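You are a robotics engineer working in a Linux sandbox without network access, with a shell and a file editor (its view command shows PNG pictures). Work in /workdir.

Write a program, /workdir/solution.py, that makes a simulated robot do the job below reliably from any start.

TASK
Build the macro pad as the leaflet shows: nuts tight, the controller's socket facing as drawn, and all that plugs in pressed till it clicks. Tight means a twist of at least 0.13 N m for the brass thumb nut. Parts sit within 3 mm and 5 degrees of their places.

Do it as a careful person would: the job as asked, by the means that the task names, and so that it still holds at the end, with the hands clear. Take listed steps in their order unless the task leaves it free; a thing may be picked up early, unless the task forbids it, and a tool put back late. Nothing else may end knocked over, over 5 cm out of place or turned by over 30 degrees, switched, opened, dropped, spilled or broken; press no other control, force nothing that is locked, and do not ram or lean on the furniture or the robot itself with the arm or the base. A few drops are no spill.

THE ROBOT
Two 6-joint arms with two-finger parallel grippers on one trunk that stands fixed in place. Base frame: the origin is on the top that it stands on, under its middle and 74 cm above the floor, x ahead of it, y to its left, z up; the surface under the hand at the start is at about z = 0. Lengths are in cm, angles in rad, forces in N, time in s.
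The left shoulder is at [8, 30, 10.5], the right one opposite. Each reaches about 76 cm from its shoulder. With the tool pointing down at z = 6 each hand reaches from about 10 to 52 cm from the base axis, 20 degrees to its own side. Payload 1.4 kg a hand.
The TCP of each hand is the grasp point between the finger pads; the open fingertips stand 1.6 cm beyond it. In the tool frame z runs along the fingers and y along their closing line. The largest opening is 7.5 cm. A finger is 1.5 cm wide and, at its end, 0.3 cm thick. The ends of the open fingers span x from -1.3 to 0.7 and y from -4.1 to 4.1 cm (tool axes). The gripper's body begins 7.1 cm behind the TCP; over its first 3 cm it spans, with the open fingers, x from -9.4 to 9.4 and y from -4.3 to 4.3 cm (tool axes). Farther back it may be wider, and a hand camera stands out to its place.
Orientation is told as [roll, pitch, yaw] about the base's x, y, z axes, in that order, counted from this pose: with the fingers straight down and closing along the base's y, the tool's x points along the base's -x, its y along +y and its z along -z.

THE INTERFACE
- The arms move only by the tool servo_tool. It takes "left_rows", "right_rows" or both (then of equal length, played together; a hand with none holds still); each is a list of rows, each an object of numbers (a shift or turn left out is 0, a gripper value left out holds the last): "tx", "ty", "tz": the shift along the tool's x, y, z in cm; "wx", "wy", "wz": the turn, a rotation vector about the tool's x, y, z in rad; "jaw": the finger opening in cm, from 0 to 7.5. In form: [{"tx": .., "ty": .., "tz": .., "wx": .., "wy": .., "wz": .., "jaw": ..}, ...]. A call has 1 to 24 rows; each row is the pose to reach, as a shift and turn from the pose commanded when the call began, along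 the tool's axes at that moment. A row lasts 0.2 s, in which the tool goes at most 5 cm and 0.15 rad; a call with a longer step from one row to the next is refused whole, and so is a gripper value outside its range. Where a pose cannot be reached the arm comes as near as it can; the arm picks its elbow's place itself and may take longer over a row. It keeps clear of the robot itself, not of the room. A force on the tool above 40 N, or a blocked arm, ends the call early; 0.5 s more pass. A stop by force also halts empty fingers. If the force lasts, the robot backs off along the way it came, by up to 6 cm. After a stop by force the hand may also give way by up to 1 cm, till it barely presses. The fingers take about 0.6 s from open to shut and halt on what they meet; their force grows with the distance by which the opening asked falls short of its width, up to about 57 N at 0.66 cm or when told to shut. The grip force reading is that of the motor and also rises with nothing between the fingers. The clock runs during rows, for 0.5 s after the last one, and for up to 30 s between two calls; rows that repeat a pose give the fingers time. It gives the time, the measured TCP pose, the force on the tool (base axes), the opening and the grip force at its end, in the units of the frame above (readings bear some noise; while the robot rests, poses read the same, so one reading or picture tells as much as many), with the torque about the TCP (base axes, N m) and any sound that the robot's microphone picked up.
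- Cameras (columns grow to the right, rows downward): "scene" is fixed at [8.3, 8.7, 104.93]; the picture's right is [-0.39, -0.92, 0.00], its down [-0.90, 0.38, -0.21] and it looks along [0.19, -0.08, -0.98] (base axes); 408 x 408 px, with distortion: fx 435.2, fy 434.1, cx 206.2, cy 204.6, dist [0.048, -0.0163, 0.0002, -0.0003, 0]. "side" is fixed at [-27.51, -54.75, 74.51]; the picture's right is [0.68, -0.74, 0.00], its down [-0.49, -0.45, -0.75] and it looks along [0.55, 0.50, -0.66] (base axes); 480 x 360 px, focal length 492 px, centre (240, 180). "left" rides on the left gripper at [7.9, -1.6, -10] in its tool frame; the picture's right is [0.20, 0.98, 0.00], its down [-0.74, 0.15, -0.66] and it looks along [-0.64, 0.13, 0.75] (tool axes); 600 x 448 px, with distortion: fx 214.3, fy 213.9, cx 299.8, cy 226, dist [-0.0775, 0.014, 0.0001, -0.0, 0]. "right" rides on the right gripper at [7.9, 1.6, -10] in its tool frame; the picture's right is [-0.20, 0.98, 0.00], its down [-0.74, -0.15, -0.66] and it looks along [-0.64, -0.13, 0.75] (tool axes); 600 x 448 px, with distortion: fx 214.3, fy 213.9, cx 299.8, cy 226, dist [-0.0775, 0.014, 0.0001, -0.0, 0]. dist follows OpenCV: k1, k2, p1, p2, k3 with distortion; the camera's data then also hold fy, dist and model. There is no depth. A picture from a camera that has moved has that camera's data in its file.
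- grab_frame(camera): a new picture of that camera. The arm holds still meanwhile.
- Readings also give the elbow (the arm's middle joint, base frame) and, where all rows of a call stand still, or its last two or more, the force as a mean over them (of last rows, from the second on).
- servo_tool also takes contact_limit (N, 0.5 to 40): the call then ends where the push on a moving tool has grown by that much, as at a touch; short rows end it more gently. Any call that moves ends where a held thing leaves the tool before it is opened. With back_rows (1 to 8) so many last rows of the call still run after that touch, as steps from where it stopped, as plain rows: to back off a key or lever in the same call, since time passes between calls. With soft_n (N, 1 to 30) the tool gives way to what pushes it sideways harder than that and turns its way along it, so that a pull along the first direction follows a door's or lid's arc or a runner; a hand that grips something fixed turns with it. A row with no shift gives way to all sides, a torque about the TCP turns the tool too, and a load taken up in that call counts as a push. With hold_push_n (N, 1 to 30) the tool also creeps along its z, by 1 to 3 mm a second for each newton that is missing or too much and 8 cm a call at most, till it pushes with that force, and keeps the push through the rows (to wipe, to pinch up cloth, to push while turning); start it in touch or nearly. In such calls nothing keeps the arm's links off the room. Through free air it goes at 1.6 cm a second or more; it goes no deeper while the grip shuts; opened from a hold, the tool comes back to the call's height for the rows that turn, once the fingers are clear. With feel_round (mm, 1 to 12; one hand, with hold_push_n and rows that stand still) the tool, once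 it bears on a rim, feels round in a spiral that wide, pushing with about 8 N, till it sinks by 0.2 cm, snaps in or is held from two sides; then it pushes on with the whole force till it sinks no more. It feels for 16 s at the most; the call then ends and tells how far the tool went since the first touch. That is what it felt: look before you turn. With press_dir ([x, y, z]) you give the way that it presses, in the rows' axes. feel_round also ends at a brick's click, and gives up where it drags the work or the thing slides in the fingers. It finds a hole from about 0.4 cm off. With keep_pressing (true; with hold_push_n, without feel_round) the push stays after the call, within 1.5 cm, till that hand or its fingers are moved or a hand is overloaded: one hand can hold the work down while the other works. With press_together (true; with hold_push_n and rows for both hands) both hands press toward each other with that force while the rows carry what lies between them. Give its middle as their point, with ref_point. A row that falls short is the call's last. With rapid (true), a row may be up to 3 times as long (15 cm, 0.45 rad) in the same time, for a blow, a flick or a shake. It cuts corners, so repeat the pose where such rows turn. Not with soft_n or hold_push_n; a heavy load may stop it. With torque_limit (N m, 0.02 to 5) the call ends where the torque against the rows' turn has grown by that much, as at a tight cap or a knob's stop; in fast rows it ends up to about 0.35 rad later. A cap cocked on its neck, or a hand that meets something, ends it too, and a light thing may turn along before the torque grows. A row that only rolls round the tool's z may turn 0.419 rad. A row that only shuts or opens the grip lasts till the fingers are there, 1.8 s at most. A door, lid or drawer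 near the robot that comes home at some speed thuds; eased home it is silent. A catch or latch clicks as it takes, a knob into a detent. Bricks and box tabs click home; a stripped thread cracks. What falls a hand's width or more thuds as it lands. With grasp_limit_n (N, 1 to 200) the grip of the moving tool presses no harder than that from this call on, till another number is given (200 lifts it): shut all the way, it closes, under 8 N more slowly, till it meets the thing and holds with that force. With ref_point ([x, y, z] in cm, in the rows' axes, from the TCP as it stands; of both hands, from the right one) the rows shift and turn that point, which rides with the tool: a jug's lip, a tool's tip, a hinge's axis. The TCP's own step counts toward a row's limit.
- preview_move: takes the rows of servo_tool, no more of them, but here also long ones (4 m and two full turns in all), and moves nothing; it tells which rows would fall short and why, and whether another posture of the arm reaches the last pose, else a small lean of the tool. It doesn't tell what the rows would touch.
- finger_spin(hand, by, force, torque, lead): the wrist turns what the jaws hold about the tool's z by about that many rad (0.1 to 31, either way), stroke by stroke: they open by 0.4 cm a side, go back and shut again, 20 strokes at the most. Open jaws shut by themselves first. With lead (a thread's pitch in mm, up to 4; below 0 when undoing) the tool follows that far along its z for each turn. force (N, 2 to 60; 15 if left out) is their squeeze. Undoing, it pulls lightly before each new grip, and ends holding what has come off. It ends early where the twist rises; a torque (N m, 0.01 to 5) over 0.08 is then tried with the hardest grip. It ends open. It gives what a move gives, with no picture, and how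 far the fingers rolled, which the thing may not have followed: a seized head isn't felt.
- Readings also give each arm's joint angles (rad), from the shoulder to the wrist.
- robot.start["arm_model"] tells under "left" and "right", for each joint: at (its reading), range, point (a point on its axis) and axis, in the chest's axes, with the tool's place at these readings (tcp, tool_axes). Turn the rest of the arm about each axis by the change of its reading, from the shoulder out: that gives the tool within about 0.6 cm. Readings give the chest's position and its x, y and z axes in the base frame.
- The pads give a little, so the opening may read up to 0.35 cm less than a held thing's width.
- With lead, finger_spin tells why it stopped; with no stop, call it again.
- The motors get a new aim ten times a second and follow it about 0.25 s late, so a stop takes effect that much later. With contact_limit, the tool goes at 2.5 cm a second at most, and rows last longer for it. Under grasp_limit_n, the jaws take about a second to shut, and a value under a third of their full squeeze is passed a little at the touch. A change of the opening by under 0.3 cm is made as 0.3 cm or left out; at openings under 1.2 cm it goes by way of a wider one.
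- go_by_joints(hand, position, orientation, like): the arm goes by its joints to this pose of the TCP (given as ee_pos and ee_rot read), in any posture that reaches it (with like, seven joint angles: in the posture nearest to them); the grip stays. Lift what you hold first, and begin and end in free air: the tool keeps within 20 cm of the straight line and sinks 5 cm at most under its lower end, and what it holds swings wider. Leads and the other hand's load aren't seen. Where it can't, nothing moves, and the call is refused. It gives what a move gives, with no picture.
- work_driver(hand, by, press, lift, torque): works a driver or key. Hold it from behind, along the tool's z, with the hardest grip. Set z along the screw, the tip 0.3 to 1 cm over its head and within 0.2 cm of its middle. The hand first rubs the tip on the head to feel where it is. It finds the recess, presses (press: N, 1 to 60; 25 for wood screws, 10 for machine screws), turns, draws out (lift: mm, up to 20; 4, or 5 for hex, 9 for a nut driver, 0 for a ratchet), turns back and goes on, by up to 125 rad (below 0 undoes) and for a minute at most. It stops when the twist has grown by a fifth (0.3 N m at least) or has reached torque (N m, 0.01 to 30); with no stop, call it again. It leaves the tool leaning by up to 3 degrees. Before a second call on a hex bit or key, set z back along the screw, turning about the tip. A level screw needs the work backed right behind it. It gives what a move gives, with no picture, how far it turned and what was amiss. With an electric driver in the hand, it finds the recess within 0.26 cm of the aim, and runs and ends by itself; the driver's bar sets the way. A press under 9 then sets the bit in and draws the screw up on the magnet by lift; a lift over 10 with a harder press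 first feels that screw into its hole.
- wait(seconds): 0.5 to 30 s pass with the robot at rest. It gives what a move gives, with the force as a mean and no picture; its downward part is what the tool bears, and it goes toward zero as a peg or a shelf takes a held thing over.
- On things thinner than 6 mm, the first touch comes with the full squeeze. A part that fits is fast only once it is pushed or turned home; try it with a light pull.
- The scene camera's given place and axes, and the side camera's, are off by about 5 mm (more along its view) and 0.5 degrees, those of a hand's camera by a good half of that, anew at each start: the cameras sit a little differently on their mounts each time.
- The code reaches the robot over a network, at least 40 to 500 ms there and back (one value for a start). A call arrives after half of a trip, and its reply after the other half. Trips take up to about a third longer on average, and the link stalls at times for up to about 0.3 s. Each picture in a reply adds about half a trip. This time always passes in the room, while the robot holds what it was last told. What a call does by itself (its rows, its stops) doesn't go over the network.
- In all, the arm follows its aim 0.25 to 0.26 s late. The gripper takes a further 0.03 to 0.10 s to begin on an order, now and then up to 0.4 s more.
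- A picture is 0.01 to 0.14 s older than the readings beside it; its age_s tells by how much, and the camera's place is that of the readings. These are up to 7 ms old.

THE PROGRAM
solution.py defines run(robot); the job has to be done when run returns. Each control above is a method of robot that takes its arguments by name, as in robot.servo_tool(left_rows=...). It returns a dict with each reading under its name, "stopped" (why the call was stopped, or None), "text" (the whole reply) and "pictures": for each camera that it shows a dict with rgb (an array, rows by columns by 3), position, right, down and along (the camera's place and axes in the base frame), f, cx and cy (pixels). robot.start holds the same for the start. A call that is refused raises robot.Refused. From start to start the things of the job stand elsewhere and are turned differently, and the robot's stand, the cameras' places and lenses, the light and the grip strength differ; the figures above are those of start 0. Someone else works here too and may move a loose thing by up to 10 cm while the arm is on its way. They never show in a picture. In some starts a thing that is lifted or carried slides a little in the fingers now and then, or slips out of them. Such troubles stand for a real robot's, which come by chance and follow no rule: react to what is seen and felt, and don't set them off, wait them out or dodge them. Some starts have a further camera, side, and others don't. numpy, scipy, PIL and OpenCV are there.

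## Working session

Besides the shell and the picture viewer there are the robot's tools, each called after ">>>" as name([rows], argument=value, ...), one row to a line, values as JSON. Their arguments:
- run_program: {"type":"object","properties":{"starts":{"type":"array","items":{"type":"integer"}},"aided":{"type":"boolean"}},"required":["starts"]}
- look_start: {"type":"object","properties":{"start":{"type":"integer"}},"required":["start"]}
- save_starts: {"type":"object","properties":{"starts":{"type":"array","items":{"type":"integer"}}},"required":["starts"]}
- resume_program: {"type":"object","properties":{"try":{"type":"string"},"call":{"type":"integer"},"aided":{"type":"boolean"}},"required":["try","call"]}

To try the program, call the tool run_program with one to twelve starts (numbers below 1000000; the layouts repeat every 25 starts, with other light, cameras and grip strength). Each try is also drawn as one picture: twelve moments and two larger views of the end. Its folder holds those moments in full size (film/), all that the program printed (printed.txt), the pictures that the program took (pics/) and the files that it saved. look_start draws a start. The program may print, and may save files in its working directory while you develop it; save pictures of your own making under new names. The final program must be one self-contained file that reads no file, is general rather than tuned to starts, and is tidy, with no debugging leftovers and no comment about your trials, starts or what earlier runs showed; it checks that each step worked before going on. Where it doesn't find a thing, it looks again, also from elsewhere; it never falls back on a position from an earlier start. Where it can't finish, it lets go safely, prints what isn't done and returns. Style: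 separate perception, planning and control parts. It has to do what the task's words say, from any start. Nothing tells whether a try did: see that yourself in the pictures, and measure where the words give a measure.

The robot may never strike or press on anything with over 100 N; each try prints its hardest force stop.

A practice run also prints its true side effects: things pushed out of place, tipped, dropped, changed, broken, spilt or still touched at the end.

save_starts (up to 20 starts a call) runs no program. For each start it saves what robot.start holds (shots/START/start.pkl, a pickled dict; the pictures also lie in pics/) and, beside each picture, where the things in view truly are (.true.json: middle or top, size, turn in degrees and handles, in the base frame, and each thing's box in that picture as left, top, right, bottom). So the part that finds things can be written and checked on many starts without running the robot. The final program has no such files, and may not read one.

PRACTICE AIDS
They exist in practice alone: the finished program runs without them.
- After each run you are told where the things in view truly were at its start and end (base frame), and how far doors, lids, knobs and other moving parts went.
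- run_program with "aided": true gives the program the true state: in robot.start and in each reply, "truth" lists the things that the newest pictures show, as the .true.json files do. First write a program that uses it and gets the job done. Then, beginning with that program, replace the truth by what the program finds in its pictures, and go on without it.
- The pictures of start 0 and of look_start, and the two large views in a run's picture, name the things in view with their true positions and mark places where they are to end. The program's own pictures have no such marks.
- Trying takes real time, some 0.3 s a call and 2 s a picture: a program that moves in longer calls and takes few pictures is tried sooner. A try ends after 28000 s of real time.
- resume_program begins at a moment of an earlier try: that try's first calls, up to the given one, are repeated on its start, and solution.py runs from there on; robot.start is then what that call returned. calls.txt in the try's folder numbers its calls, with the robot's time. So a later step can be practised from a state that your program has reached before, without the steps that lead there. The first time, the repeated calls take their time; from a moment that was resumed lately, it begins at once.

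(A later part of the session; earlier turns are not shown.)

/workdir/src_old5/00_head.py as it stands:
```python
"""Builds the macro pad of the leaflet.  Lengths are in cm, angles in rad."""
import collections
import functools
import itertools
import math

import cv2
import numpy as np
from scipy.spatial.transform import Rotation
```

View /workdir/v/a.png

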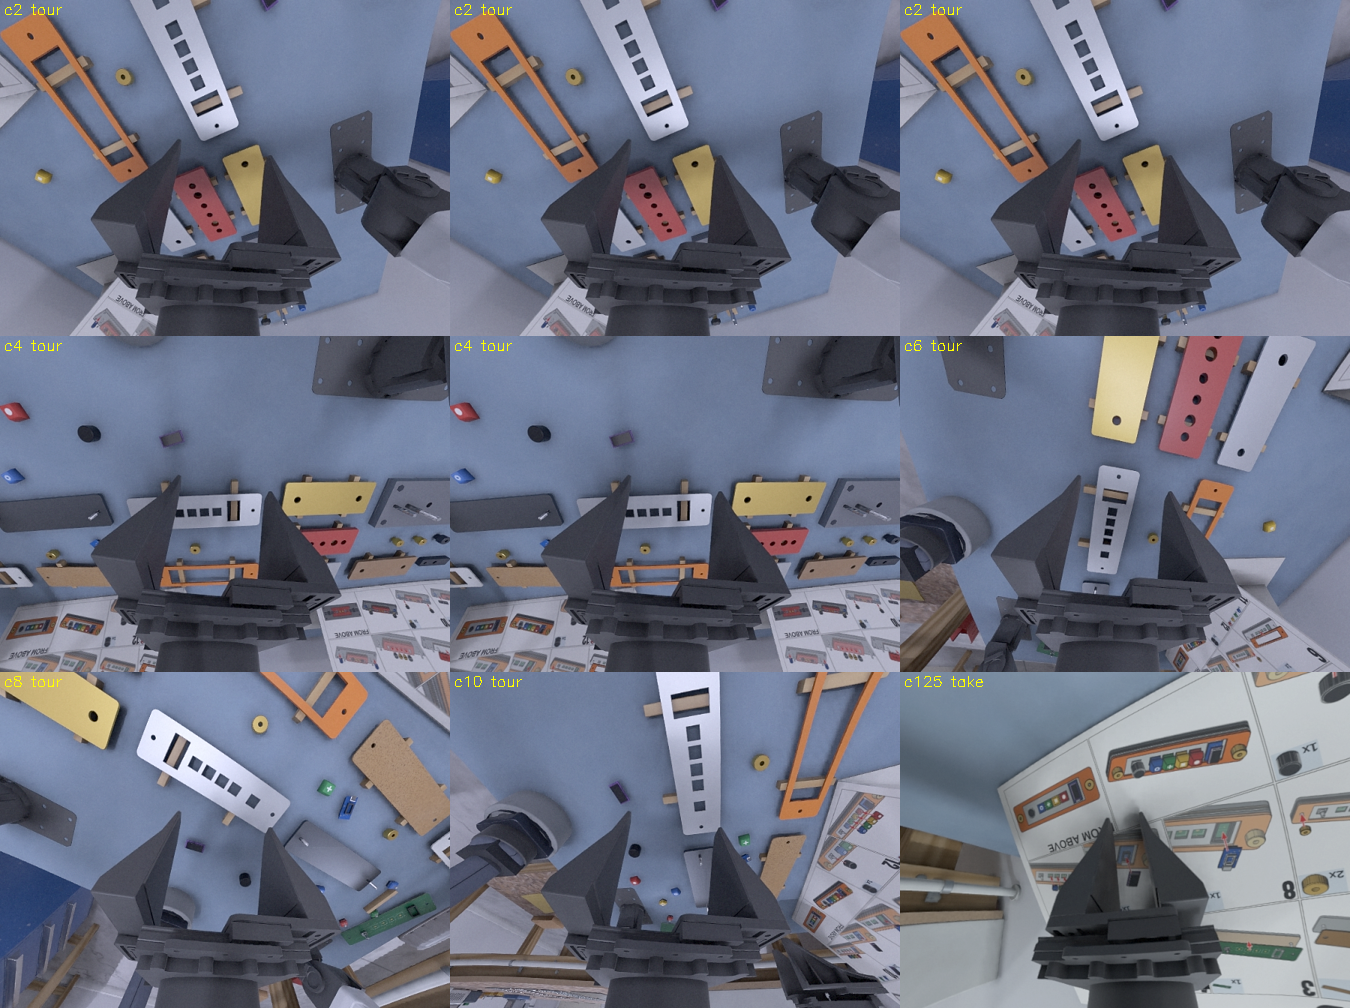

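```bash
cd /workdir; ls; wc -l src/*; cat src/00_head.py src/10_geometry.py src/25_kit.py src/30_view.py
```

```text
__pycache__
build.sh
ck.py
col.py
dev.py
devtail.py
ed.py
fing.py
harness.py
leaf.py
lg.sh
lib.py
mkdev.sh
mkexp.sh
pics
prep.py
rec.py
runs
shots
show.py
snap
solution.py
src
src_old4
src_old5
start0
study1.py
study2.py
study3.py
t.py
t2.py
t3.py
t4.py
tab.py
tmp
toff.py
tpa.py
tparts.py
tpb.py
tpc.py
tplan.py
v
vw.py
    11 src/00_head.py
   106 src/10_geometry.py
   168 src/20_kinematics.py
   179 src/25_kit.py
   250 src/30_view.py
   198 src/32_plates.py
    95 src/33_parts.py
   131 src/34_atlas.py
   234 src/40_scene.py
   200 src/50_room.py
   328 src/55_grasps.py
   131 src/60_arm.py
   202 src/65_handler.py
   299 src/70_job.py
  2532 total
"""Builds the macro pad of the leaflet.  Lengths are in cm, angles in rad."""
import collections
import copy
import functools
import itertools
import math

import cv2
import numpy as np
from scipy.spatial.transform import Rotation

# ================================================================ geometry

UP = np.array([0.0, 0.0, 1.0])
TOOL_DOWN = np.diag([-1.0, 1.0, -1.0])


def norm(v):
    return math.sqrt(np.dot(v, v))


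def cross(a, b):
    return np.array([a[1] * b[2] - a[2] * b[1], a[2] * b[0] - a[0] * b[2], a[0] * b[1] - a[1] * b[0]])


def unit(v):
    return v / np.maximum(np.linalg.norm(v, axis=-1, keepdims=True), 1e-12)


def rotation(vector):
    return cv2.Rodrigues(np.asarray(vector, float))[0]


def turn_vector(matrix):
    return Rotation.from_matrix(matrix[:3, :3]).as_rotvec()


def pose(rot=np.eye(3), shift=(0, 0, 0)):
    out = np.eye(4)
    out[:3, :3], out[:3, 3] = rot, shift
    return out


def shifted(x=0.0, y=0.0, z=0.0):
    return pose(shift=(x, y, z))


def flat_pose(x=0.0, y=0.0, z=0.0, yaw=0.0):
    return pose(rotation(UP * yaw), (x, y, z))


def twisted(twist):
    """The pose given by a shift and a rotation vector."""
    return pose(rotation(twist[3:]), twist[:3])


def twist_of(frame):
    return np.r_[frame[:3, 3], turn_vector(frame)]


def inverse(frame):
    return pose(frame[:3, :3].T, -frame[:3, :3].T @ frame[:3, 3])


def adjoint(frame):
    """Takes a small motion (shift, turn) from a frame's axes to its parent's."""
    turn, out = frame[:3, :3], np.zeros((6, 6))
    out[:3, :3] = out[3:, 3:] = turn
    out[:3, 3:] = np.cross(frame[:3, 3], turn.T).T
    return out


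def carry(frame, points):
    return np.asarray(points, float) @ frame[:3, :3].T + frame[:3, 3]


def distance(first, second):
    """How far apart two poses are, seen from above."""
    return norm(first[:2, 3] - second[:2, 3])


def yaw_of(frame):
    return math.atan2(frame[1, 0], frame[0, 0])


def tilt_of(frame):
    return math.acos(np.clip(frame[2, 2], -1, 1))


def wrapped(angle, period=2 * math.pi):
    return (angle + period / 2) % period - period / 2


def tool_pose(position, yaw=0.0, pitch=0.0):
    return pose(rotation(UP * yaw) @ rotation([0, pitch, 0]) @ TOOL_DOWN, position)


def hand_yaw(hand):
    return math.atan2(-hand[0, 1], hand[1, 1])


def levelled(frame, height):
    return flat_pose(frame[0, 3], frame[1, 3], height, yaw_of(frame))


def spiral(inner, outer, turns):
    """24 level shifts that wind out from one radius to another and come back to the middle."""
    radii, angles = np.r_[np.linspace(inner, outer, 22), 0, 0], np.linspace(0, 2 * math.pi * turns, 24)
    return np.c_[radii * np.cos(angles), radii * np.sin(angles), 0 * radii]


def blend(start, end, share):
    """The pose a share of the way from one pose to another."""
    turn = rotation(share * turn_vector(start[:3, :3].T @ end[:3, :3]))
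    return pose(start[:3, :3] @ turn, start[:3, 3] + share * (end[:3, 3] - start[:3, 3]))


# ================================================================ the kit, as the leaflet draws it

# The pad's axes: u runs from the controller to the knob, the USB socket faces +v, z is up.
HALF_LENGTH, HALF_WIDTH = 10.0, 2.8
POST_U, POST_TOP, PAD_TOP = 8.8, 3.2, 3.8
STICK_TOP = 1.2
CONTROLLER_U, KNOB_U = -5.8, 5.4
KEY_U = {"red": -3.25, "yellow": -1.35, "green": 0.55, "blue": 2.45}

# Colours, as ranges of brightness, warmth and greenness (see tones).
SHADES = {
    "grey": ((-1.0, 0.45), (0.11, 0.24), (-0.05, 0.03)),
    "white": ((0.05, 1.2), (0.14, 0.33), (-0.04, 0.04)),
    "cork": ((-0.6, 0.4), (0.62, 0.95), (0.0, 0.11)),
    "orange": ((-0.6, 0.4), (1.0, 1.9), (-0.1, 0.14)),
    "board": ((-1.3, 0.4), (-0.3, 0.25), (0.17, 1.0)),
    "black": ((-3.0, -0.85), (-0.2, 0.35), (-0.12, 0.1)),
    "neutral": ((-3.0, 2.0), (0.12, 0.3), (-0.13, 0.04)),
    "glare": ((0.6, 2.0), (0.15, 1.2), (-0.05, 0.3)),
    "red": ((-1.3, 0.8), (0.55, 1.7), (-0.7, -0.15)),
    "yellow": ((-1.2, 0.9), (0.6, 1.7), (0.15, 0.6)),
    "green": ((-1.4, 0.6), (-0.15, 0.25), (0.22, 0.8)),
    "blue": ((-1.4, 0.5), (-1.3, -0.25), (-0.16, 0.08)),
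    "sheen": ((-1.4, 0.9), (-1.3, -0.17), (-0.16, 0.06)),
    "purple": ((-1.5, 0.3), (-0.2, 0.17), (-0.6, -0.13)),
}
NEUTRAL = np.array([0.0, 0.1, 0.0])      # between the table and what has no colour


def rim_samples(u, v, half_u, half_v, corner, inward=False):
    """Points (u, v) along a rounded rectangle, each with the direction that leads off the plate."""
    rows = []
    for quarter in range(4):
        angle = quarter * math.pi / 2
        out, along = np.array([math.cos(angle), math.sin(angle)]), np.array([-math.sin(angle), math.cos(angle)])
        deep, long = (half_u, half_v) if quarter % 2 == 0 else (half_v, half_u)
        straight = long - max(corner, 0.25)
        if straight > 0.1:
            rows += [np.r_[out * deep + along * t, out] for t in np.linspace(-straight, straight, int(5 * straight) + 2)]
        for turn in (0.39, 1.18) if corner > 0.2 else ():
            slant = out * math.cos(turn) + along * math.sin(turn)
            rows.append(np.r_[out * (deep - corner) + along * (long - corner) + slant * corner, slant])
    return (np.array(rows) + [u, v, 0, 0]) * ([1, 1, -1, -1] if inward else 1)


def slab(half_u, half_v, *heights, u=0.0, v=0.0):
    return np.array([(u + a * half_u, v + b * half_v, z) for z in heights for a in (-1, 1) for b in (-1, 1)])


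def disc(radius, *heights):
    return np.array([(radius * math.cos(a), radius * math.sin(a), z) for z in heights
                     for a in np.linspace(0, 2 * math.pi, 24, endpoint=False)])


class Plate:
    """A layer of the pad.  Its frame's origin is the middle of its top."""

    half_sizes = np.array([HALF_LENGTH, HALF_WIDTH])
    balls = np.array([(u, v, 0, 1.2) for u in np.linspace(-9, 9, 7) for v in (-1.8, 1.8)])

    def __init__(self, name, shade, thickness, windows=(), fittings=(), telltales=(), holed=True):
        self.name, self.shades, self.thickness = name, (shade,), thickness
        self.windows = list(windows)                     # u, half length, half width
        self.fittings = list(fittings)                   # the same and a height, for things that stand on it
        self.telltales = np.array(telltales)             # points that have its shade only if it is turned end for end
        self.turns = 1 if len(telltales) else 2          # in how many ways it looks the same
        self.rest = thickness                            # its frame's height on the table
        self.corners = slab(HALF_LENGTH + 0.1, HALF_WIDTH + 0.1, 0, -thickness)
        rims = [rim_samples(0, 0, HALF_LENGTH, HALF_WIDTH, 0.6)]
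        rims += [rim_samples(u, 0, half_u, half_v, 0, True) for u, half_u, half_v in windows]
        rims += [rim_samples(u, 0, 0.3, 0.3, 0.3, True) for u in (-POST_U, POST_U) if holed]
        samples = np.vstack(rims)
        self.points, self.normals = (np.c_[samples[:, i:i + 2], np.zeros(len(samples))] for i in (0, 2))
        self.vague = 1.0 + (np.abs(np.abs(samples[:, 0]) - POST_U) + np.abs(samples[:, 1]) < 0.5)

    def outline(self, seen, rough):
        """Points on the rims; for each, the way off the plate in the picture, its flank's width and its vagueness."""
        pixels = seen(self.points)
        along = unit(seen(self.points + 0.02 * np.cross(UP, self.normals)) - pixels)
        across = np.c_[-along[:, 1], along[:, 0]]
        outward = ((seen(self.points + 0.02 * self.normals) - pixels) * across).sum(1) / 0.02
        across *= np.sign(outward)[:, None]
        flank = np.maximum(((seen(self.points - UP * self.thickness) - pixels) * across).sum(1), 0)
        points = self.points - np.outer(flank > 0, UP) * self.thickness * (1.0 if rough else 0.5)
        return [values[np.abs(outward) > 2.5] for values in (points, across, flank, self.vague)]

    def covers(self, u, v):
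        """Whether the plate's top is at these places."""
        inside = (np.abs(u) < HALF_LENGTH) & (np.abs(v) < HALF_WIDTH)
        for middle, half_u, half_v, *_ in self.windows + self.fittings:
            inside &= (np.abs(u - middle) > half_u) | (np.abs(v) > half_v)
        return inside

    def relief(self, local, margin):
        """How far above its frame's plane it reaches within a margin of these points."""
        return np.max([height * (np.abs(local[..., 0] - u) < half_u + margin) * (np.abs(local[..., 1]) < half_v + margin)
                       for u, half_u, half_v, height in self.fittings] + [0 * local[..., 0]], 0)


BASE = Plate("base", "grey", 0.89, fittings=[(u, 0.3, 0.3, POST_TOP - 0.89) for u in (-POST_U, POST_U)], holed=False)
CORK = Plate("cork sheet", "cork", 0.2)
BOARD = Plate("circuit board", "board", 0.16, fittings=[(CONTROLLER_U, 0.85, 1.6, 0.5), (KNOB_U, 0.6, 0.6, 2.0)],
              telltales=np.vstack([slab(0.15, 0.3, 0.6, u=KNOB_U + 0.2), slab(0.4, 1.45, 0.35, u=CONTROLLER_U)]))
SPACER = Plate("spacer", "white", 0.2, [(0, 7.15, 2.0)])
SWITCH_PLATE = Plate("switch plate", "white", 0.3,
                     [(CONTROLLER_U, 1.0, 1.8), (KNOB_U, 0.75, 0.75)] + [(u, 0.7, 0.7) for u in KEY_U.values()],
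                     telltales=np.vstack([slab(0.4, 1.25, 0, u=CONTROLLER_U), slab(0.05, 0.3, 0, u=-3.55)]))
TOP_FRAME = Plate("top frame", "orange", 0.3, [(0, 7.15, 2.0)])
LAYERS = (BASE, CORK, BOARD, SPACER, SWITCH_PLATE, TOP_FRAME)
LAYER_TOP = dict(zip(LAYERS, np.cumsum([plate.thickness for plate in LAYERS])))
HALF_TURN = flat_pose(yaw=math.pi)


class Part:
    """A small part.  Its frame's origin is the middle of its foot; its axes are the pad's once it is in place."""

    def __init__(self, name, shades, turns, body, trim=(), share=0.4, least=0.55):
        self.name, self.shades = name, shades      # its own shade, then others that it shows
        self.share = share                         # the least part of it that has its own shade
        self.least = least                         # the least score at which something counts as this part
        self.turns = turns                         # in how many ways it looks the same; 0 if it is round
        self.corners = np.vstack(body)
        self.trim = trim                           # solids on the body that have another colour
        self.half_sizes, self.rest, self.top = self.corners[:, :2].max(0), 0.0, self.corners[:, 2].max()
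        self.balls = np.array([(0, 0, 0.8, 1.0)])

    def relief(self, local, margin):
        return self.top

    def outline(self, seen, rough):
        """The same as a plate's, along the part's silhouette."""
        pixels = seen(self.corners)
        loop = cv2.convexHull(pixels.astype(np.float32), returnPoints=False)[:, 0]
        loop = np.r_[loop, loop[0]]
        edges = np.diff(pixels[loop], axis=0)
        arc = np.r_[0, np.cumsum(np.linalg.norm(edges, axis=1))]
        places = (np.arange(40) + 0.5) * arc[-1] / 40
        points = np.stack([np.interp(places, arc, values) for values in self.corners[loop].T], 1)
        along = unit(edges)[np.clip(np.searchsorted(arc, places) - 1, 0, len(edges) - 1)]
        return points, np.c_[along[:, 1], -along[:, 0]], np.zeros(40), np.ones(40)


NUT = Part("nut", ("yellow", "glare"), 0, [disc(0.87, 0.3, 1.23), disc(0.8, 1.3)], [disc(0.2, 1.3)], share=0.05)
KNOB = Part("knob", ("black", "neutral"), 0, [disc(1.0, 0, 1.48), disc(0.9, 1.58)], share=0.2, least=0.7)
CONTROLLER = Part("controller", ("blue", "sheen"), 1, [slab(0.9, 1.7, 0.64, 0.8)],
                  [slab(0.42, 0.33, 0.8, 1.1, v=1.45)] + [slab(0.06, 0.8, 0.8, 1.2, u=u) for u in (-0.42, 0.42)]
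                  + [slab(0.48, 0.06, 0.8, 1.2, v=v) for v in (-0.74, 0.74)], share=0.1, least=0.4)
DISPLAY = Part("display", ("purple", "neutral", "black"), 2, [slab(0.74, 1.49, 0.57, 0.72), slab(0.62, 1.3, 0.98)], share=0.12, least=0.65)
SWITCHES = {colour: Part(colour + " switch", (colour,), 4, [slab(0.775, 0.775, 0.47, 0.57), slab(0.71, 0.71, 0.92),
                                                            slab(0.59, 0.59, 1.12)], [disc(0.17, 1.12, 1.5)])
            for colour in KEY_U}
CAPS = {colour: Part(colour + " keycap", (colour,), 4, [slab(0.875, 0.875, 0), slab(0.835, 0.835, 0.5),
                                                        slab(0.655, 0.655, 1.08)], [disc(0.38, 1.08)]) for colour in KEY_U}
PARTS = (NUT, KNOB, CONTROLLER, DISPLAY, *SWITCHES.values(), *CAPS.values())


class Seat:
    """Where a small part goes."""

    def __init__(self, part, layer, u, height, rim, mouth):
        self.part, self.layer = part, layer      # the layer that carries it
        self.place = np.array([u, 0.0, height])
        self.rim = rim                           # how much higher the part stands if it misses the seat
        self.drop = rim - mouth                  # how far it sinks from there once it has found it


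NUT_SEATS = [Seat(NUT, BASE, u, 2.05, 1.15, 0.53) for u in (-POST_U, POST_U)]
PLUG_SEATS = ([Seat(CONTROLLER, BOARD, CONTROLLER_U, 1.25, 0.5, 0.14), Seat(DISPLAY, BOARD, CONTROLLER_U, 2.05, 0.38, 0.16)]
              + [Seat(SWITCHES[colour], SWITCH_PLATE, u, 1.25, 0.5, 0.14) for colour, u in KEY_U.items()]
              + [Seat(CAPS[colour], SWITCH_PLATE, u, 2.42, 0.33, 0.13) for colour, u in KEY_U.items()]
              + [Seat(KNOB, BOARD, KNOB_U, 2.2, 1.05, 0.1)])


def turned_like(thing, frame, other):
    """Of the poses in which a thing looks as it does in the one given, the nearest to another."""
    gap = wrapped(yaw_of(other) - yaw_of(frame))
    return frame @ flat_pose(yaw=gap - wrapped(gap, 2 * math.pi / thing.turns) if thing.turns else gap)


# ================================================================ perception: pictures

TABLE_RGB = np.array([95.0, 105.0, 115.0])      # every picture is balanced to give the table this colour
BARE, TAKEN = 1, 2                              # what a pixel shows: the table, or something on it
ROUND = np.linspace(0, 2 * math.pi, 16, endpoint=False)

# A finger, as corners of slices across it: x from, x to, thickness, z.
WIDE_OPEN, FINGERTIP = 7.5, 1.56
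FINGER_SLICES = ((-0.55, 0.61, 0.28, FINGERTIP), (-2.53, 0.69, 0.65, -0.9), (-6.2, 0.8, 2.6, -5.3), (-7.0, 0.8, 2.6, -7.0))


def finger_corners(opening, side):
    return np.array([(x, side * (opening / 2 + y), z) for far, near, thick, z in FINGER_SLICES
                     for x in (far, near) for y in (0, thick)])


def box_corners(xs, ys, zs):
    return np.array([(x, y, z) for x in xs for y in ys for z in zs], float)


class Lens:
    def __init__(self, picture):
        self.focal = np.array([picture["f"], picture.get("fy", picture["f"])])
        self.middle = np.array([picture["cx"], picture["cy"]])
        self.bend = np.array(picture.get("dist", [0.0] * 5))[:2]
        self.height, self.width = picture["rgb"].shape[:2]

    def _stretch(self, flat):
        square = np.minimum((flat * flat).sum(-1, keepdims=True), 4.0)
        return 1 + self.bend[0] * square + self.bend[1] * square ** 2

    def project(self, points):
        """Pixels of points in the camera's frame; what lies behind it lands far outside."""
        flat = points[..., :2] / np.maximum(points[..., 2:], 1e-2)
        return flat * self._stretch(flat) * self.focal + self.middle

    def rays(self, pixels):
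        bent = (np.asarray(pixels, float) - self.middle) / self.focal
        flat = bent
        for _ in range(8):
            flat = bent / self._stretch(flat)
        return np.concatenate([flat, np.ones_like(flat[..., :1])], -1)


def sample(image, pixels, method=cv2.INTER_LINEAR, border=cv2.BORDER_REPLICATE):
    """The image's values at pixels of any array shape."""
    grid = np.clip(pixels, -1e4, 1e4).astype(np.float32)
    shape = grid.shape[:-1]
    if grid.ndim != 3:
        grid = grid.reshape(-1, 1, 2)
    return cv2.remap(image, grid, None, method, borderMode=border).reshape(shape + image.shape[2:])


def tones(rgb):
    """Brightness, warmth (red over blue) and greenness, as logarithms; the table's are all 0."""
    r, g, b = np.moveaxis(np.log((rgb + 10) / (TABLE_RGB + 10).astype(np.float32)), -1, 0)
    return np.stack([(r + g + b) / 3, r - b, g - (r + b) / 2], -1)


def fill_hull(image, pixels, value):
    if len(pixels) > 2:
        corners = np.round(np.clip(pixels, -2000, 2000) * 8).astype(np.int32)
        cv2.fillConvexPoly(image, cv2.convexHull(corners), value, shift=3)


def beside_gripper(lens, body, opening, *held):
    """The pixels of a hand's camera that its own gripper, and the solids that it holds, leave free."""
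    to_camera = inverse(body.camera_in_hand())
    solids = [box_corners((-8, -0.1), (-4.7, 4.7), (-6.9, -9.5)), box_corners((-8, -1), (-4, 4), (-9, -15)), *held]
    for side in (-1, 1):
        corners = finger_corners(opening, side)
        solids += [corners[i:i + 8] for i in (0, 4, 8)]
    free = np.ones((lens.height, lens.width), np.uint8)
    for corners in solids:
        fill_hull(free, lens.project(carry(to_camera, corners)), 0)
    return free


class View:
    """A picture of a hand's camera, with the arm's state when it was taken."""

    def __init__(self, picture, body, reading, opening, robot_balls=(), last_table=TABLE_RGB):
        self.body, self.reading, self.opening = body, reading, opening
        self.lens = Lens(picture)
        self.raw = picture["rgb"]
        self.robot_balls = robot_balls
        self.shows_load = False      # whether what the hand holds was made out in it
        self.update()
        self.mask_robot()
        self.table = self._table_colour(last_table)

    def update(self):
        """Takes up the arm's latest calibration."""
        self.hand = self.body.hand(self.reading)
        self.camera = self.hand @ self.body.camera_in_hand()

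    def mask_robot(self):
        self.free = beside_gripper(self.lens, self.body, self.opening)
        self.forget()
        for ball in self.robot_balls:
            middle = carry(inverse(self.camera), ball[:3])
            if middle[2] > 0.3 * ball[3] and norm(middle) > 1.2 * ball[3]:
                first = unit(cross(middle, [1.0, 0.1, 0]))
                second = unit(cross(middle, first))
                rim = middle + ball[3] * (np.outer(np.cos(ROUND), first) + np.outer(np.sin(ROUND), second))
                fill_hull(self.free, self.lens.project(rim[rim[:, 2] > 0.5]), 0)

    def mask_solid(self, corners):
        """Leaves out what a convex thing hides."""
        fill_hull(self.free, self.project(corners), 0)
        self.forget("clearance", "ground")

    def _table_colour(self, last):
        small = cv2.resize(self.raw, None, fx=0.25, fy=0.25, interpolation=cv2.INTER_AREA).astype(float) + 1
        rgb = small[cv2.resize(self.free, small.shape[1::-1], interpolation=cv2.INTER_NEAREST) > 0]
        blue = np.log(rgb[:, 2] / rgb[:, 0])
        green = np.log(rgb[:, 1]) - np.log(rgb[:, 0] * rgb[:, 2]) / 2
        like = (blue > 0.07) & (blue < 0.42) & (np.abs(green - 0.01) < 0.07) & (rgb[:, 1] > 45)
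        if like.mean() < 0.08:
            return last
        counts, bins = np.histogram(blue[like], np.arange(0.07, 0.43, 0.01))
        usual = bins[np.convolve(counts, np.ones(5), "same").argmax()] + 0.005
        return np.median(rgb[like & (np.abs(blue - usual) < 0.03)], 0)

    def rgb(self):
        return cv2.GaussianBlur(self.raw.astype(np.float32), (0, 0), 0.7) * (TABLE_RGB / self.table).astype(np.float32)

    def tones(self):
        return tones(cv2.GaussianBlur(self.rgb, (0, 0), 0.7))

    def clearance(self):
        """Each pixel's distance from the gripper and from the picture's border."""
        framed = cv2.copyMakeBorder(self.free, 1, 1, 1, 1, cv2.BORDER_CONSTANT, value=0)
        return cv2.distanceTransform(framed, cv2.DIST_L2, 3)[1:-1, 1:-1]

    def ground(self):
        """For each pixel BARE, TAKEN, or 0 if it does not tell."""
        bare, shown = table_like(self.tones), self.clearance > 3
        return sum(value * cv2.erode((where & shown).astype(np.uint8), np.ones((2, 2))) for value, where in ((BARE, bare), (TAKEN, ~bare)))

    def ground_at(self, points):
        return sample(self.ground, self.project(points), cv2.INTER_NEAREST, cv2.BORDER_CONSTANT) * (self.sharpness(points) > 4)

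    def forget(self, *names):
        """Frees the working copies of the picture; they are made again when needed."""
        for name in names or ("rgb", "tones", "clearance"):
            self.__dict__.pop(name, None)

    def retire(self):
        """Frees the picture; only where it shows bare table is kept."""
        self.ground = self.ground
        self.forget("raw", "free", "rgb", "tones", "clearance")

    def project(self, points):
        return self.lens.project(carry(inverse(self.camera), points))

    def shows(self, pixels, margin=2.0):
        return sample(self.clearance, pixels, cv2.INTER_NEAREST, cv2.BORDER_CONSTANT) > margin

    def on_plane(self, pixels, height):
        """Where the rays through these pixels meet a level plane; far away if they do not."""
        rays, eye = self.lens.rays(pixels) @ self.camera[:3, :3].T, self.camera[:3, 3]
        return eye + rays * (height - eye[2]) / np.minimum(rays[..., 2:], -1e-3)

    def sharpness(self, points):
        return level_sharpness(self.lens, self.camera, points)


def finger_rims(opening):
    """Points along the outlines of both fingertips as the hand's camera sees them, and the outlines' directions."""
    points, ways = [], []
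    for side in (-1, 1):
        corners = finger_corners(opening, side)[[7, 3, 2, 0, 4]]
        for start, end, count in zip(corners, corners[1:], (8, 3, 3, 8)):
            points += [start + share * (end - start) for share in np.linspace(0.2, 0.8, count)]
            ways += [side * (end - start)] * count
    return np.array(points), np.array(ways)


def camera_shift(views):
    """How far a hand's camera is from its stated place, judged by where its views show the fingertips."""
    grey = np.median([view.rgb.mean(-1) for view in views], 0).astype(np.float32)
    points, ways = finger_rims(views[0].opening)
    shift = np.zeros(3)

    def seen(local):
        return views[0].lens.project(carry(inverse(views[0].body.mount), local - shift))

    for reach in (9, 7, 4, 2, 2):
        pixels, offsets = seen(points), np.arange(-reach, reach + 0.1, 0.25)
        along = unit(seen(points + 0.01 * ways) - pixels)
        across = np.c_[-along[:, 1], along[:, 0]]
        profiles = sample(grey, pixels[:, None] + across[:, None] * offsets[:, None], cv2.INTER_CUBIC)
        gaps = offsets[np.gradient(profiles, axis=1).argmax(1)]
        effect = np.stack([((seen(points - 1e-3 * axis) - pixels) * across).sum(1) / 1e-3 for axis in np.eye(3)], 1)
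        step = np.zeros(3)
        for _ in range(5):
            weighed = effect.T / ((reach / 6) ** 2 + (gaps - effect @ step) ** 2)
            step = np.linalg.solve(weighed @ effect + np.eye(3) / 0.3 ** 2, weighed @ gaps - shift / 0.3 ** 2)
        shift = shift + step
    return shift


def level_sharpness(lens, camera, points):
    """Pixels per cm with which a camera sees a level surface at these points."""
    local = carry(inverse(camera), points)
    return lens.focal[0] * np.sqrt(np.abs(camera[2, 3] - points[..., 2]) / np.maximum(local[..., 2], 1.0) ** 3)


def table_like(tone):
    """Bare table, shadows included."""
    light, warm, green = np.moveaxis(tone, -1, 0)
    return (np.abs(warm) < 0.085) & (np.abs(green) < 0.055) & (light > -0.6) & (light < 0.4)


class Grid:
    """Cells over the table; rows run along x, columns along y."""

    def __init__(self, step, xs=(-8, 64), ys=(-100, 50)):
        self.step, self.corner = step, np.array([xs[0], ys[0]], float)
        self.x, self.y = np.meshgrid(np.arange(*xs, step), np.arange(*ys, step), indexing="ij")
        self.shape = self.x.shape

    def points(self, height):
        return np.stack([self.x, self.y, np.full(self.shape, float(height))], -1)

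    def pixels(self, points):
        return ((np.asarray(points)[..., :2] - self.corner) / self.step)[..., ::-1]

    def place(self, pixels):
        return np.asarray(pixels, float)[..., ::-1] * self.step + self.corner


def mosaic(views, grid, height):
    """The views' colours on a level plane, each cell from the view that shows it best, and how well."""
    points = grid.points(height)
    rgb, best = np.zeros(grid.shape + (3,), np.float32), np.zeros(grid.shape, np.float32)
    for view in views:
        pixels = view.project(points)
        worth = view.sharpness(points) * view.shows(pixels, 4)
        worth *= (view.camera[2, 3] - height) / np.linalg.norm(points - view.camera[:3, 3], axis=-1)
        better = worth > best
        rgb[better], best[better] = sample(view.rgb, pixels)[better], worth[better]
    return rgb, best
```

```bash
cd /workdir; cat src/32_plates.py src/33_parts.py
```

```text
# ================================================================ perception: plates

TONE_BLUR = np.array([0.12, 0.04, 0.04], np.float32)
PALE = ("grey", "white")      # shades that can be taken for one another
LEANS = ((0, 0), (0.25, 0), (-0.25, 0), (0, 0.1), (0, -0.1))      # about u and v, to start from
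EDGE_MIX = np.array([[0.33, 0.33, 0.33], [1.0, 0, -0.85], [-0.6, 1.1, -0.5]], np.float32).T


def likeness(tone, *shades):
    """How well tones match any of these shades, from 0 to 1."""
    ranges = [np.array(SHADES[shade], np.float32).T for shade in shades]
    beyond = [np.maximum(np.maximum(low - tone, tone - high), 0) / TONE_BLUR for low, high in ranges]
    return np.exp(-0.5 * np.min([(far * far).sum(-1) for far in beyond], 0))


def steps_along(profiles, width):
    """At each place of the profiles, the mean over the samples before it less that over those after it."""
    kernel = np.r_[np.ones(width), 0, -np.ones(width)].astype(np.float32) / width
    return cv2.filter2D(profiles, -1, kernel[None], borderType=cv2.BORDER_REPLICATE)


def trace_rims(view, thing, frame, reach):
    """Looks for a thing's rims within reach (pixels) of where its pose puts them.

    Gives, for the samples that the view shows: how the pose moves each across its rim, how far it
    is from the rim in the picture, that distance's spread (infinite where no rim is seen).
    """
    to_camera = inverse(view.camera) @ frame

    def seen(local):
        return view.lens.project(carry(to_camera, local))

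    points, across, flank, vague = thing.outline(seen, reach >= 4)
    pixels = seen(points)
    keep = view.shows(pixels, 3) if len(points) else np.zeros(0, bool)
    if keep.sum() < 4:
        return np.zeros((0, 6)), np.zeros(0), np.zeros(0)
    points, pixels, across, flank, vague = (values[keep] for values in (points, pixels, across, flank, vague))

    pitch = 0.5 if reach < 4 else 1.0
    offsets = np.arange(-math.ceil(reach / pitch) - 4, math.ceil(reach / pitch) + 5) * pitch
    line = pixels[:, None] + across[:, None] * offsets[:, None]
    rgb = sample(view.rgb, line)
    step = steps_along(likeness(tones(rgb), *thing.shades), 4)
    if reach < 4:
        slope = np.linalg.norm(steps_along(rgb @ EDGE_MIX, 1), axis=-1)
        worth = slope * np.clip(cv2.dilate(step, np.ones((1, 5))) / 0.3, 0, 1) / 3.0
    else:
        worth = step * 3.0 * np.exp(-0.5 * (offsets / reach) ** 2)
    worth = worth * view.shows(line, 2)
    rows, best = np.arange(len(worth)), worth[:, 4:-4].argmax(1) + 4
    before, peak, after = (worth[rows, best + i] for i in (-1, 0, 1))
    found = (peak > 1.0) & (peak >= before) & (peak >= after)
    gaps = offsets[best] + pitch * 0.5 * (before - after) / np.minimum(before - 2 * peak + after, -1e-6)
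    spreads = (0.3 + 1.0 / np.maximum(peak, 1.0) + 1.2 * flank) if reach < 4 else reach / 4 + flank / 2
    moves = np.stack([((seen(points + 1e-3 * axis) - pixels) * across).sum(1) / 1e-3 for axis in np.eye(3)], 1)
    return np.hstack([moves, np.cross(points, moves)]), np.where(found, gaps, 0), np.where(found, spreads * vague, np.inf)


def rim_equations(effect, gaps, spreads, prior_firm, prior_pull):
    """Normal equations of the rim samples, with those that disagree with the rest weighed down."""
    step = np.zeros(6)
    for _ in range(4):
        weights = 1 / (spreads ** 2 + (gaps - effect @ step) ** 2)
        weights *= 1 / (1 + ((gaps - effect @ step) / (3 * spreads)) ** 2)
        firm, pull = effect.T @ (effect * weights[:, None]), -effect.T @ (weights * gaps)
        step = -np.linalg.solve(firm + prior_firm, pull + prior_pull)
    agreeing = np.isfinite(spreads) & (np.abs(gaps - effect @ step) < 2 * spreads)
    return firm, pull, step, agreeing


class Fit:
    """The pose near a guess at which a thing's rims best match some views."""

    def __init__(self, views, thing, guess, spread, reaches):
        self.frame, prior = guess, np.diag(np.asarray(spread, float) ** -2)
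        for reach in reaches:
            traces = [trace_rims(view, thing, self.frame, reach) for view in views]
            effect, gaps, spreads = (np.concatenate(part) for part in zip(*traces))
            prior_pull = prior @ twist_of(inverse(guess) @ self.frame)
            self.firm, pull, step, agreeing = rim_equations(effect, gaps, spreads, prior, prior_pull)
            self.frame = self.frame @ twisted(step)
        self.pull = pull + self.firm @ step
        self.agreeing, self.shown = int(agreeing.sum()), len(agreeing)      # how many samples agree, and of how many
        crosswise = agreeing[np.abs(effect[:, 0]) > np.abs(effect[:, 1])]
        self.anchored = crosswise.sum() >= 3                                # whether they fix its place lengthwise
        self.good = self.anchored and self.agreeing >= 25 and agreeing.mean() > 0.45 and crosswise.mean() >= 0.35
        self.refuted = self.shown >= 50 and agreeing.mean() < (0.3 if self.anchored else 0.55)


class Sighting(Fit):
    """What one view tells about a plate's pose relative to its camera."""

    def __init__(self, view, plate, guess, spread):
        super().__init__([view], plate, guess, spread * np.array([1, 1, 1, 0.12, 0.08, 0.08]), (8, 5, 3, 2, 2))
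        self.view, self.relative = view, inverse(view.camera) @ self.frame
        into_plate = adjoint(inverse(self.frame) @ view.hand)
        noise = into_plate @ np.diag(VIEW_NOISE ** 2) @ into_plate.T
        loosen = np.linalg.inv(np.eye(6) + self.firm @ noise)
        self.firm, self.pull = loosen @ self.firm, loosen @ self.pull

    def linearised(self, frame):
        gap = twist_of(inverse(self.view.camera @ self.relative) @ frame)
        weight = 1 / (1 + gap @ self.firm @ gap / 12)
        return weight * self.firm, weight * (self.firm @ gap + self.pull)


def match_plate(plate, grid, evidence):
    """The level poses (x, y, yaw) at which a plate best covers the evidence for it, with their scores."""
    span = np.arange(-28, 29) * grid.step
    x, y = np.meshgrid(span, span, indexing="ij")
    best, turns = np.full(grid.shape, -9.0, np.float32), np.zeros(grid.shape)
    for yaw in np.arange(0, 2 * math.pi / plate.turns, math.pi / 36):
        u, v = x * math.cos(yaw) + y * math.sin(yaw), y * math.cos(yaw) - x * math.sin(yaw)
        top = plate.covers(u, v)
        beside = ~top & (np.abs(u) < HALF_LENGTH + 1.0) & (np.abs(v) < HALF_WIDTH + 1.0)
        kernel = top / top.sum() - 0.8 * beside / beside.sum()
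        score = cv2.filter2D(evidence, -1, kernel.astype(np.float32), borderType=cv2.BORDER_CONSTANT)
        turns[score > best] = yaw
        best = np.maximum(best, score)
    peaks = np.argwhere((best == cv2.dilate(best, np.ones((13, 13)))) & (best > 0.2))
    found = [(float(best[i, j]), (grid.x[i, j], grid.y[i, j], turns[i, j])) for i, j in peaks]
    return sorted(found, reverse=True)


def best_views(views, frame, count):
    """The views that show most of a plate, and most sharply."""
    marks = carry(frame, [(u, v, 0) for u in (-10, -5, 0, 5, 10) for v in (-2.8, 2.8)])
    worth = [(np.minimum(view.sharpness(marks), 12) * view.shows(view.project(marks), 4)).sum() for view in views]
    return [views[i] for i in np.argsort(worth)[::-1][:count] if worth[i] > 20]


def lift_plate(views, plate, place, height):
    """A plate's full pose from its level pose in a mosaic, and the share of its rims that is seen."""
    level = flat_pose(place[0], place[1], height, place[2])
    views, fits = best_views(views, level, 5), []
    for lean in LEANS if views else ():
        fit = Fit(views, plate, level @ twisted([0, 0, 0, *lean, 0]), [2, 2, 0.7, 0.15, 0.08, 0.2], (12, 10, 7, 5, 3, 3))
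        fits.append((fit.agreeing / max(fit.shown, 60) * (1.0 if fit.anchored else 0.4), fit.frame))
        if fits[-1][0] > 0.8:
            break
    share, frame = max(fits, key=lambda fit: fit[0], default=(0.0, level))
    return share, frame @ HALF_TURN if plate.turns == 1 and facing(views, plate, frame) < 0 else frame


def facing(views, plate, frame):
    """Above 0 if the views show a plate's ends where this pose puts them, below 0 if they are the other way round."""
    looks = []
    for turned in (frame @ HALF_TURN, frame):
        seen = [(view, view.project(carry(turned, plate.telltales))) for view in views]
        alike = [likeness(sample(view.tones, pixels), *plate.shades)[view.shows(pixels)] for view, pixels in seen]
        looks.append(np.concatenate(alike + [[0.5]]).mean())
    return looks[0] - looks[1]


def over(thing, frame, points, margin):
    """Which points lie over or under a thing, and how far above its frame's plane."""
    local = carry(inverse(frame), points)
    return (np.abs(local[..., :2]) < thing.half_sizes + margin).all(-1), local[..., 2]


def plate_matches(views, plate, allowed, height, covers):
    """Poses at about this height at which the views show a plate, perhaps partly under others; each with a score."""
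    def hidden(points):
        return np.any([over(other, frame, points, 0.3)[0] for other, frame in covers] + [np.zeros(points.shape[:-1], bool)], 0)

    grid = Grid(0.4, (-8, 60), (-92, 40))
    rgb, worth = mosaic(views, grid, height)
    evidence = (likeness(tones(rgb), *plate.shades) * (worth > 1) * allowed(grid.x, grid.y)).astype(np.float32)
    evidence[hidden(grid.points(height))] = 0.25
    matches = [(score, place) for score, place in match_plate(plate, grid, evidence)
               if hidden(carry(flat_pose(*place[:2], height, place[2]), plate.points)).mean() < 0.8]
    for score, place in matches[:3]:
        if score > 0.5 * matches[0][0]:
            share, frame = lift_plate(views, plate, place, height)
            in_sight = max(1 - hidden(carry(frame, plate.points)).mean(), 0.35)
            yield min(share / in_sight, 1.0) + 0.5 * score, frame


def find_plate(views, plate, allowed, known, refuted, fallen):
    """A plate's pose, or None if the views do not show it.

    It may lie partly under the known plates, and on top of them if it has fallen.  Poses that a
    close look has refuted count less.
    """
    def mistaken(frame):
        alike = [other for thing, other in known if thing.shades[0] in PALE and plate.shades[0] in PALE]
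        return any(distance(frame, other) < 0.6 and abs(wrapped(yaw_of(frame) - yaw_of(other), math.pi)) < 0.08
                   and frame[2, 3] < other[2, 3] + 0.15 for other in alike)

    fits = list(plate_matches(views, plate, allowed, plate.thickness + (0 if plate is BASE else STICK_TOP), known))
    for height in (plate.thickness, 1.6, 2.9) if fallen else ():
        if max((score for score, _ in fits), default=0) < 1.15:
            fits += [(score, frame) for score, frame in plate_matches(views, plate, allowed, height, ()) if not mistaken(frame)]
    fits = [(score - 0.15 * sum(distance(frame, old) < 0.8 for old in refuted), frame) for score, frame in fits]
    return max([(0.85, None)] + fits, key=lambda fit: fit[0])[1]


# ================================================================ perception: small parts

BLOB_HEIGHT = 0.75
ON_TABLE = np.array([0.5, 0.5, 0.03, 0.005, 0.005, 0.3])      # how far a part on the table may be from a first guess
IN_HAND = np.array([0.2, 0.2, 0.03, 0.001, 0.001, 0.001])     # the same in the fingers, which square it up

Find = collections.namedtuple("Find", "part score frame")


def find_blobs(view, shade):
    """The places of the patches of a shade that are about as large as a small part."""
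    low, high = np.array(SHADES[shade], np.float32).T
    mask = cv2.inRange(view.tones, low - TONE_BLUR / 2, high + TONE_BLUR / 2) & (255 * (view.clearance > 2)).astype(np.uint8)
    _, _, stats, middles = cv2.connectedComponentsWithStats(cv2.morphologyEx(mask, cv2.MORPH_CLOSE, np.ones((5, 5))))
    places = view.on_plane(middles[1:], BLOB_HEIGHT)
    scales = view.lens.focal[0] / carry(inverse(view.camera), places)[:, 2]
    areas, spans = stats[1:, 4] / scales ** 2, stats[1:, 2:4].max(1) / scales
    return places[(areas > 0.35) & (stats[1:, 4] > 8) & (spans < 6.5) & (view.sharpness(places) > 3)]


def closest_views(views, place, count):
    """The views that show a small place best."""
    ring = place + disc(1.2, 0)[::3]
    worth = np.array([view.sharpness(place) * (view.camera[2, 3] / norm(view.camera[:3, 3] - place))
                      * view.shows(view.project(ring), 3).mean() ** 2 for view in views])
    return [views[i] for i in np.argsort(-worth)[:count] if worth[i] > max(1.0, 0.55 * worth.max())]


def resemblance(view, part, frame):
    """How well a drawing of the part's colour at this pose matches the view: 1 at best."""
    pixels = view.project(carry(frame, part.corners))
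    corner = np.floor(pixels.min(0)) - 4
    width, height = np.minimum(np.ceil(pixels.max(0)) + 5 - corner, 200).astype(int)
    drawing = np.zeros((3 * height, 3 * width), np.uint8)
    for solid, value in [(part.corners, 255)] + [(solid, 0) for solid in part.trim]:
        fill_hull(drawing, 3 * (view.project(carry(frame, solid)) - corner) + 1, value)
    drawn = cv2.GaussianBlur(cv2.resize(drawing, (width, height), interpolation=cv2.INTER_AREA) / 255, (0, 0), 1.0)
    window = np.stack(np.meshgrid(np.arange(width), np.arange(height)), -1) + corner
    shown, rgb = view.shows(window, 2), sample(view.rgb, window)
    drawn, tone = drawn[shown], tones(rgb[shown])
    own = likeness(tone, part.shades[0]) * drawn
    if own.sum() < 1:
        return 0.0
    tint = (tone - NEUTRAL) * ([1, 0, 0] if part is KNOB else [0, 1, 2])
    usual = own @ tint / own.sum()
    seen = np.clip(tint @ usual / (usual @ usual), 0, 1)
    for shade in part.shades[1:]:
        seen = np.maximum(seen, drawn * likeness(tone, shade))
    return (1 - ((seen - drawn) ** 2).sum() / (drawn ** 2).sum()) * min(1.0, own.sum() / drawn.sum() / part.share)


def fit_part(views, part, place):
    """The pose on the table near a place at which a part best matches the views."""
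    fits = []
    for yaw in np.arange(0, math.pi / max(part.turns // 2, 1), 0.53) if part.turns else [0]:
        fit = Fit(views, part, flat_pose(*place[:2], 0, yaw), ON_TABLE, (8, 5, 4, 3, 2))
        for turned in (fit.frame, fit.frame @ HALF_TURN) if part.turns == 1 else (fit.frame,):
            looks = np.mean(sorted(resemblance(view, part, turned) for view in views)[-2:])
            fits.append((0.75 * looks + 0.25 * fit.agreeing / max(fit.shown, 20), levelled(turned, 0)))
    return Find(part, *max(fits, key=lambda fit: fit[0]))


def find_parts(views, shades, allowed):
    """For each patch of these shades in an allowed place, the part that it is most like."""
    finds = []
    for shade in shades:
        places = np.vstack([find_blobs(view, shade) for view in views])
        places = places[allowed(places[:, 0], places[:, 1])]
        while len(places):
            close = np.linalg.norm(places[:, None] - places, axis=-1) < 1.0
            place = np.median(places[close[close.sum(1).argmax()]], 0)
            places = places[np.linalg.norm(places - place, axis=1) > 1.6]
            near = closest_views(views, place, 3)
            if near:
                fits = [fit_part(near, part, place) for part in PARTS if shade in part.shades]
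                finds.append(max(fits, key=lambda find: find.score))
    kept = []
    for find in sorted(finds, key=lambda find: -find.score):
        if find.score > find.part.least and all(distance(find.frame, other.frame) > 1.4 for other in kept):
            kept.append(find)
    return kept


def in_hand(view, thing, guess):
    """The pose of a thing in the fingers; None if the view does not show it well."""
    if thing in LAYERS:
        fit = Sighting(view, thing, guess, 0.3)
        if fit.good:
            return fit.frame
        lengthwise = (inverse(fit.frame) @ guess)[0, 3]      # with both ends hidden, the view can't tell this
        return fit.frame @ shifted(x=lengthwise) if fit.agreeing >= max(45, 0.6 * fit.shown) else None
    fit = Fit([view], thing, guess, IN_HAND, (5, 3, 2, 2))
    return fit.frame if fit.agreeing >= max(7, 0.65 * fit.shown) else None
```

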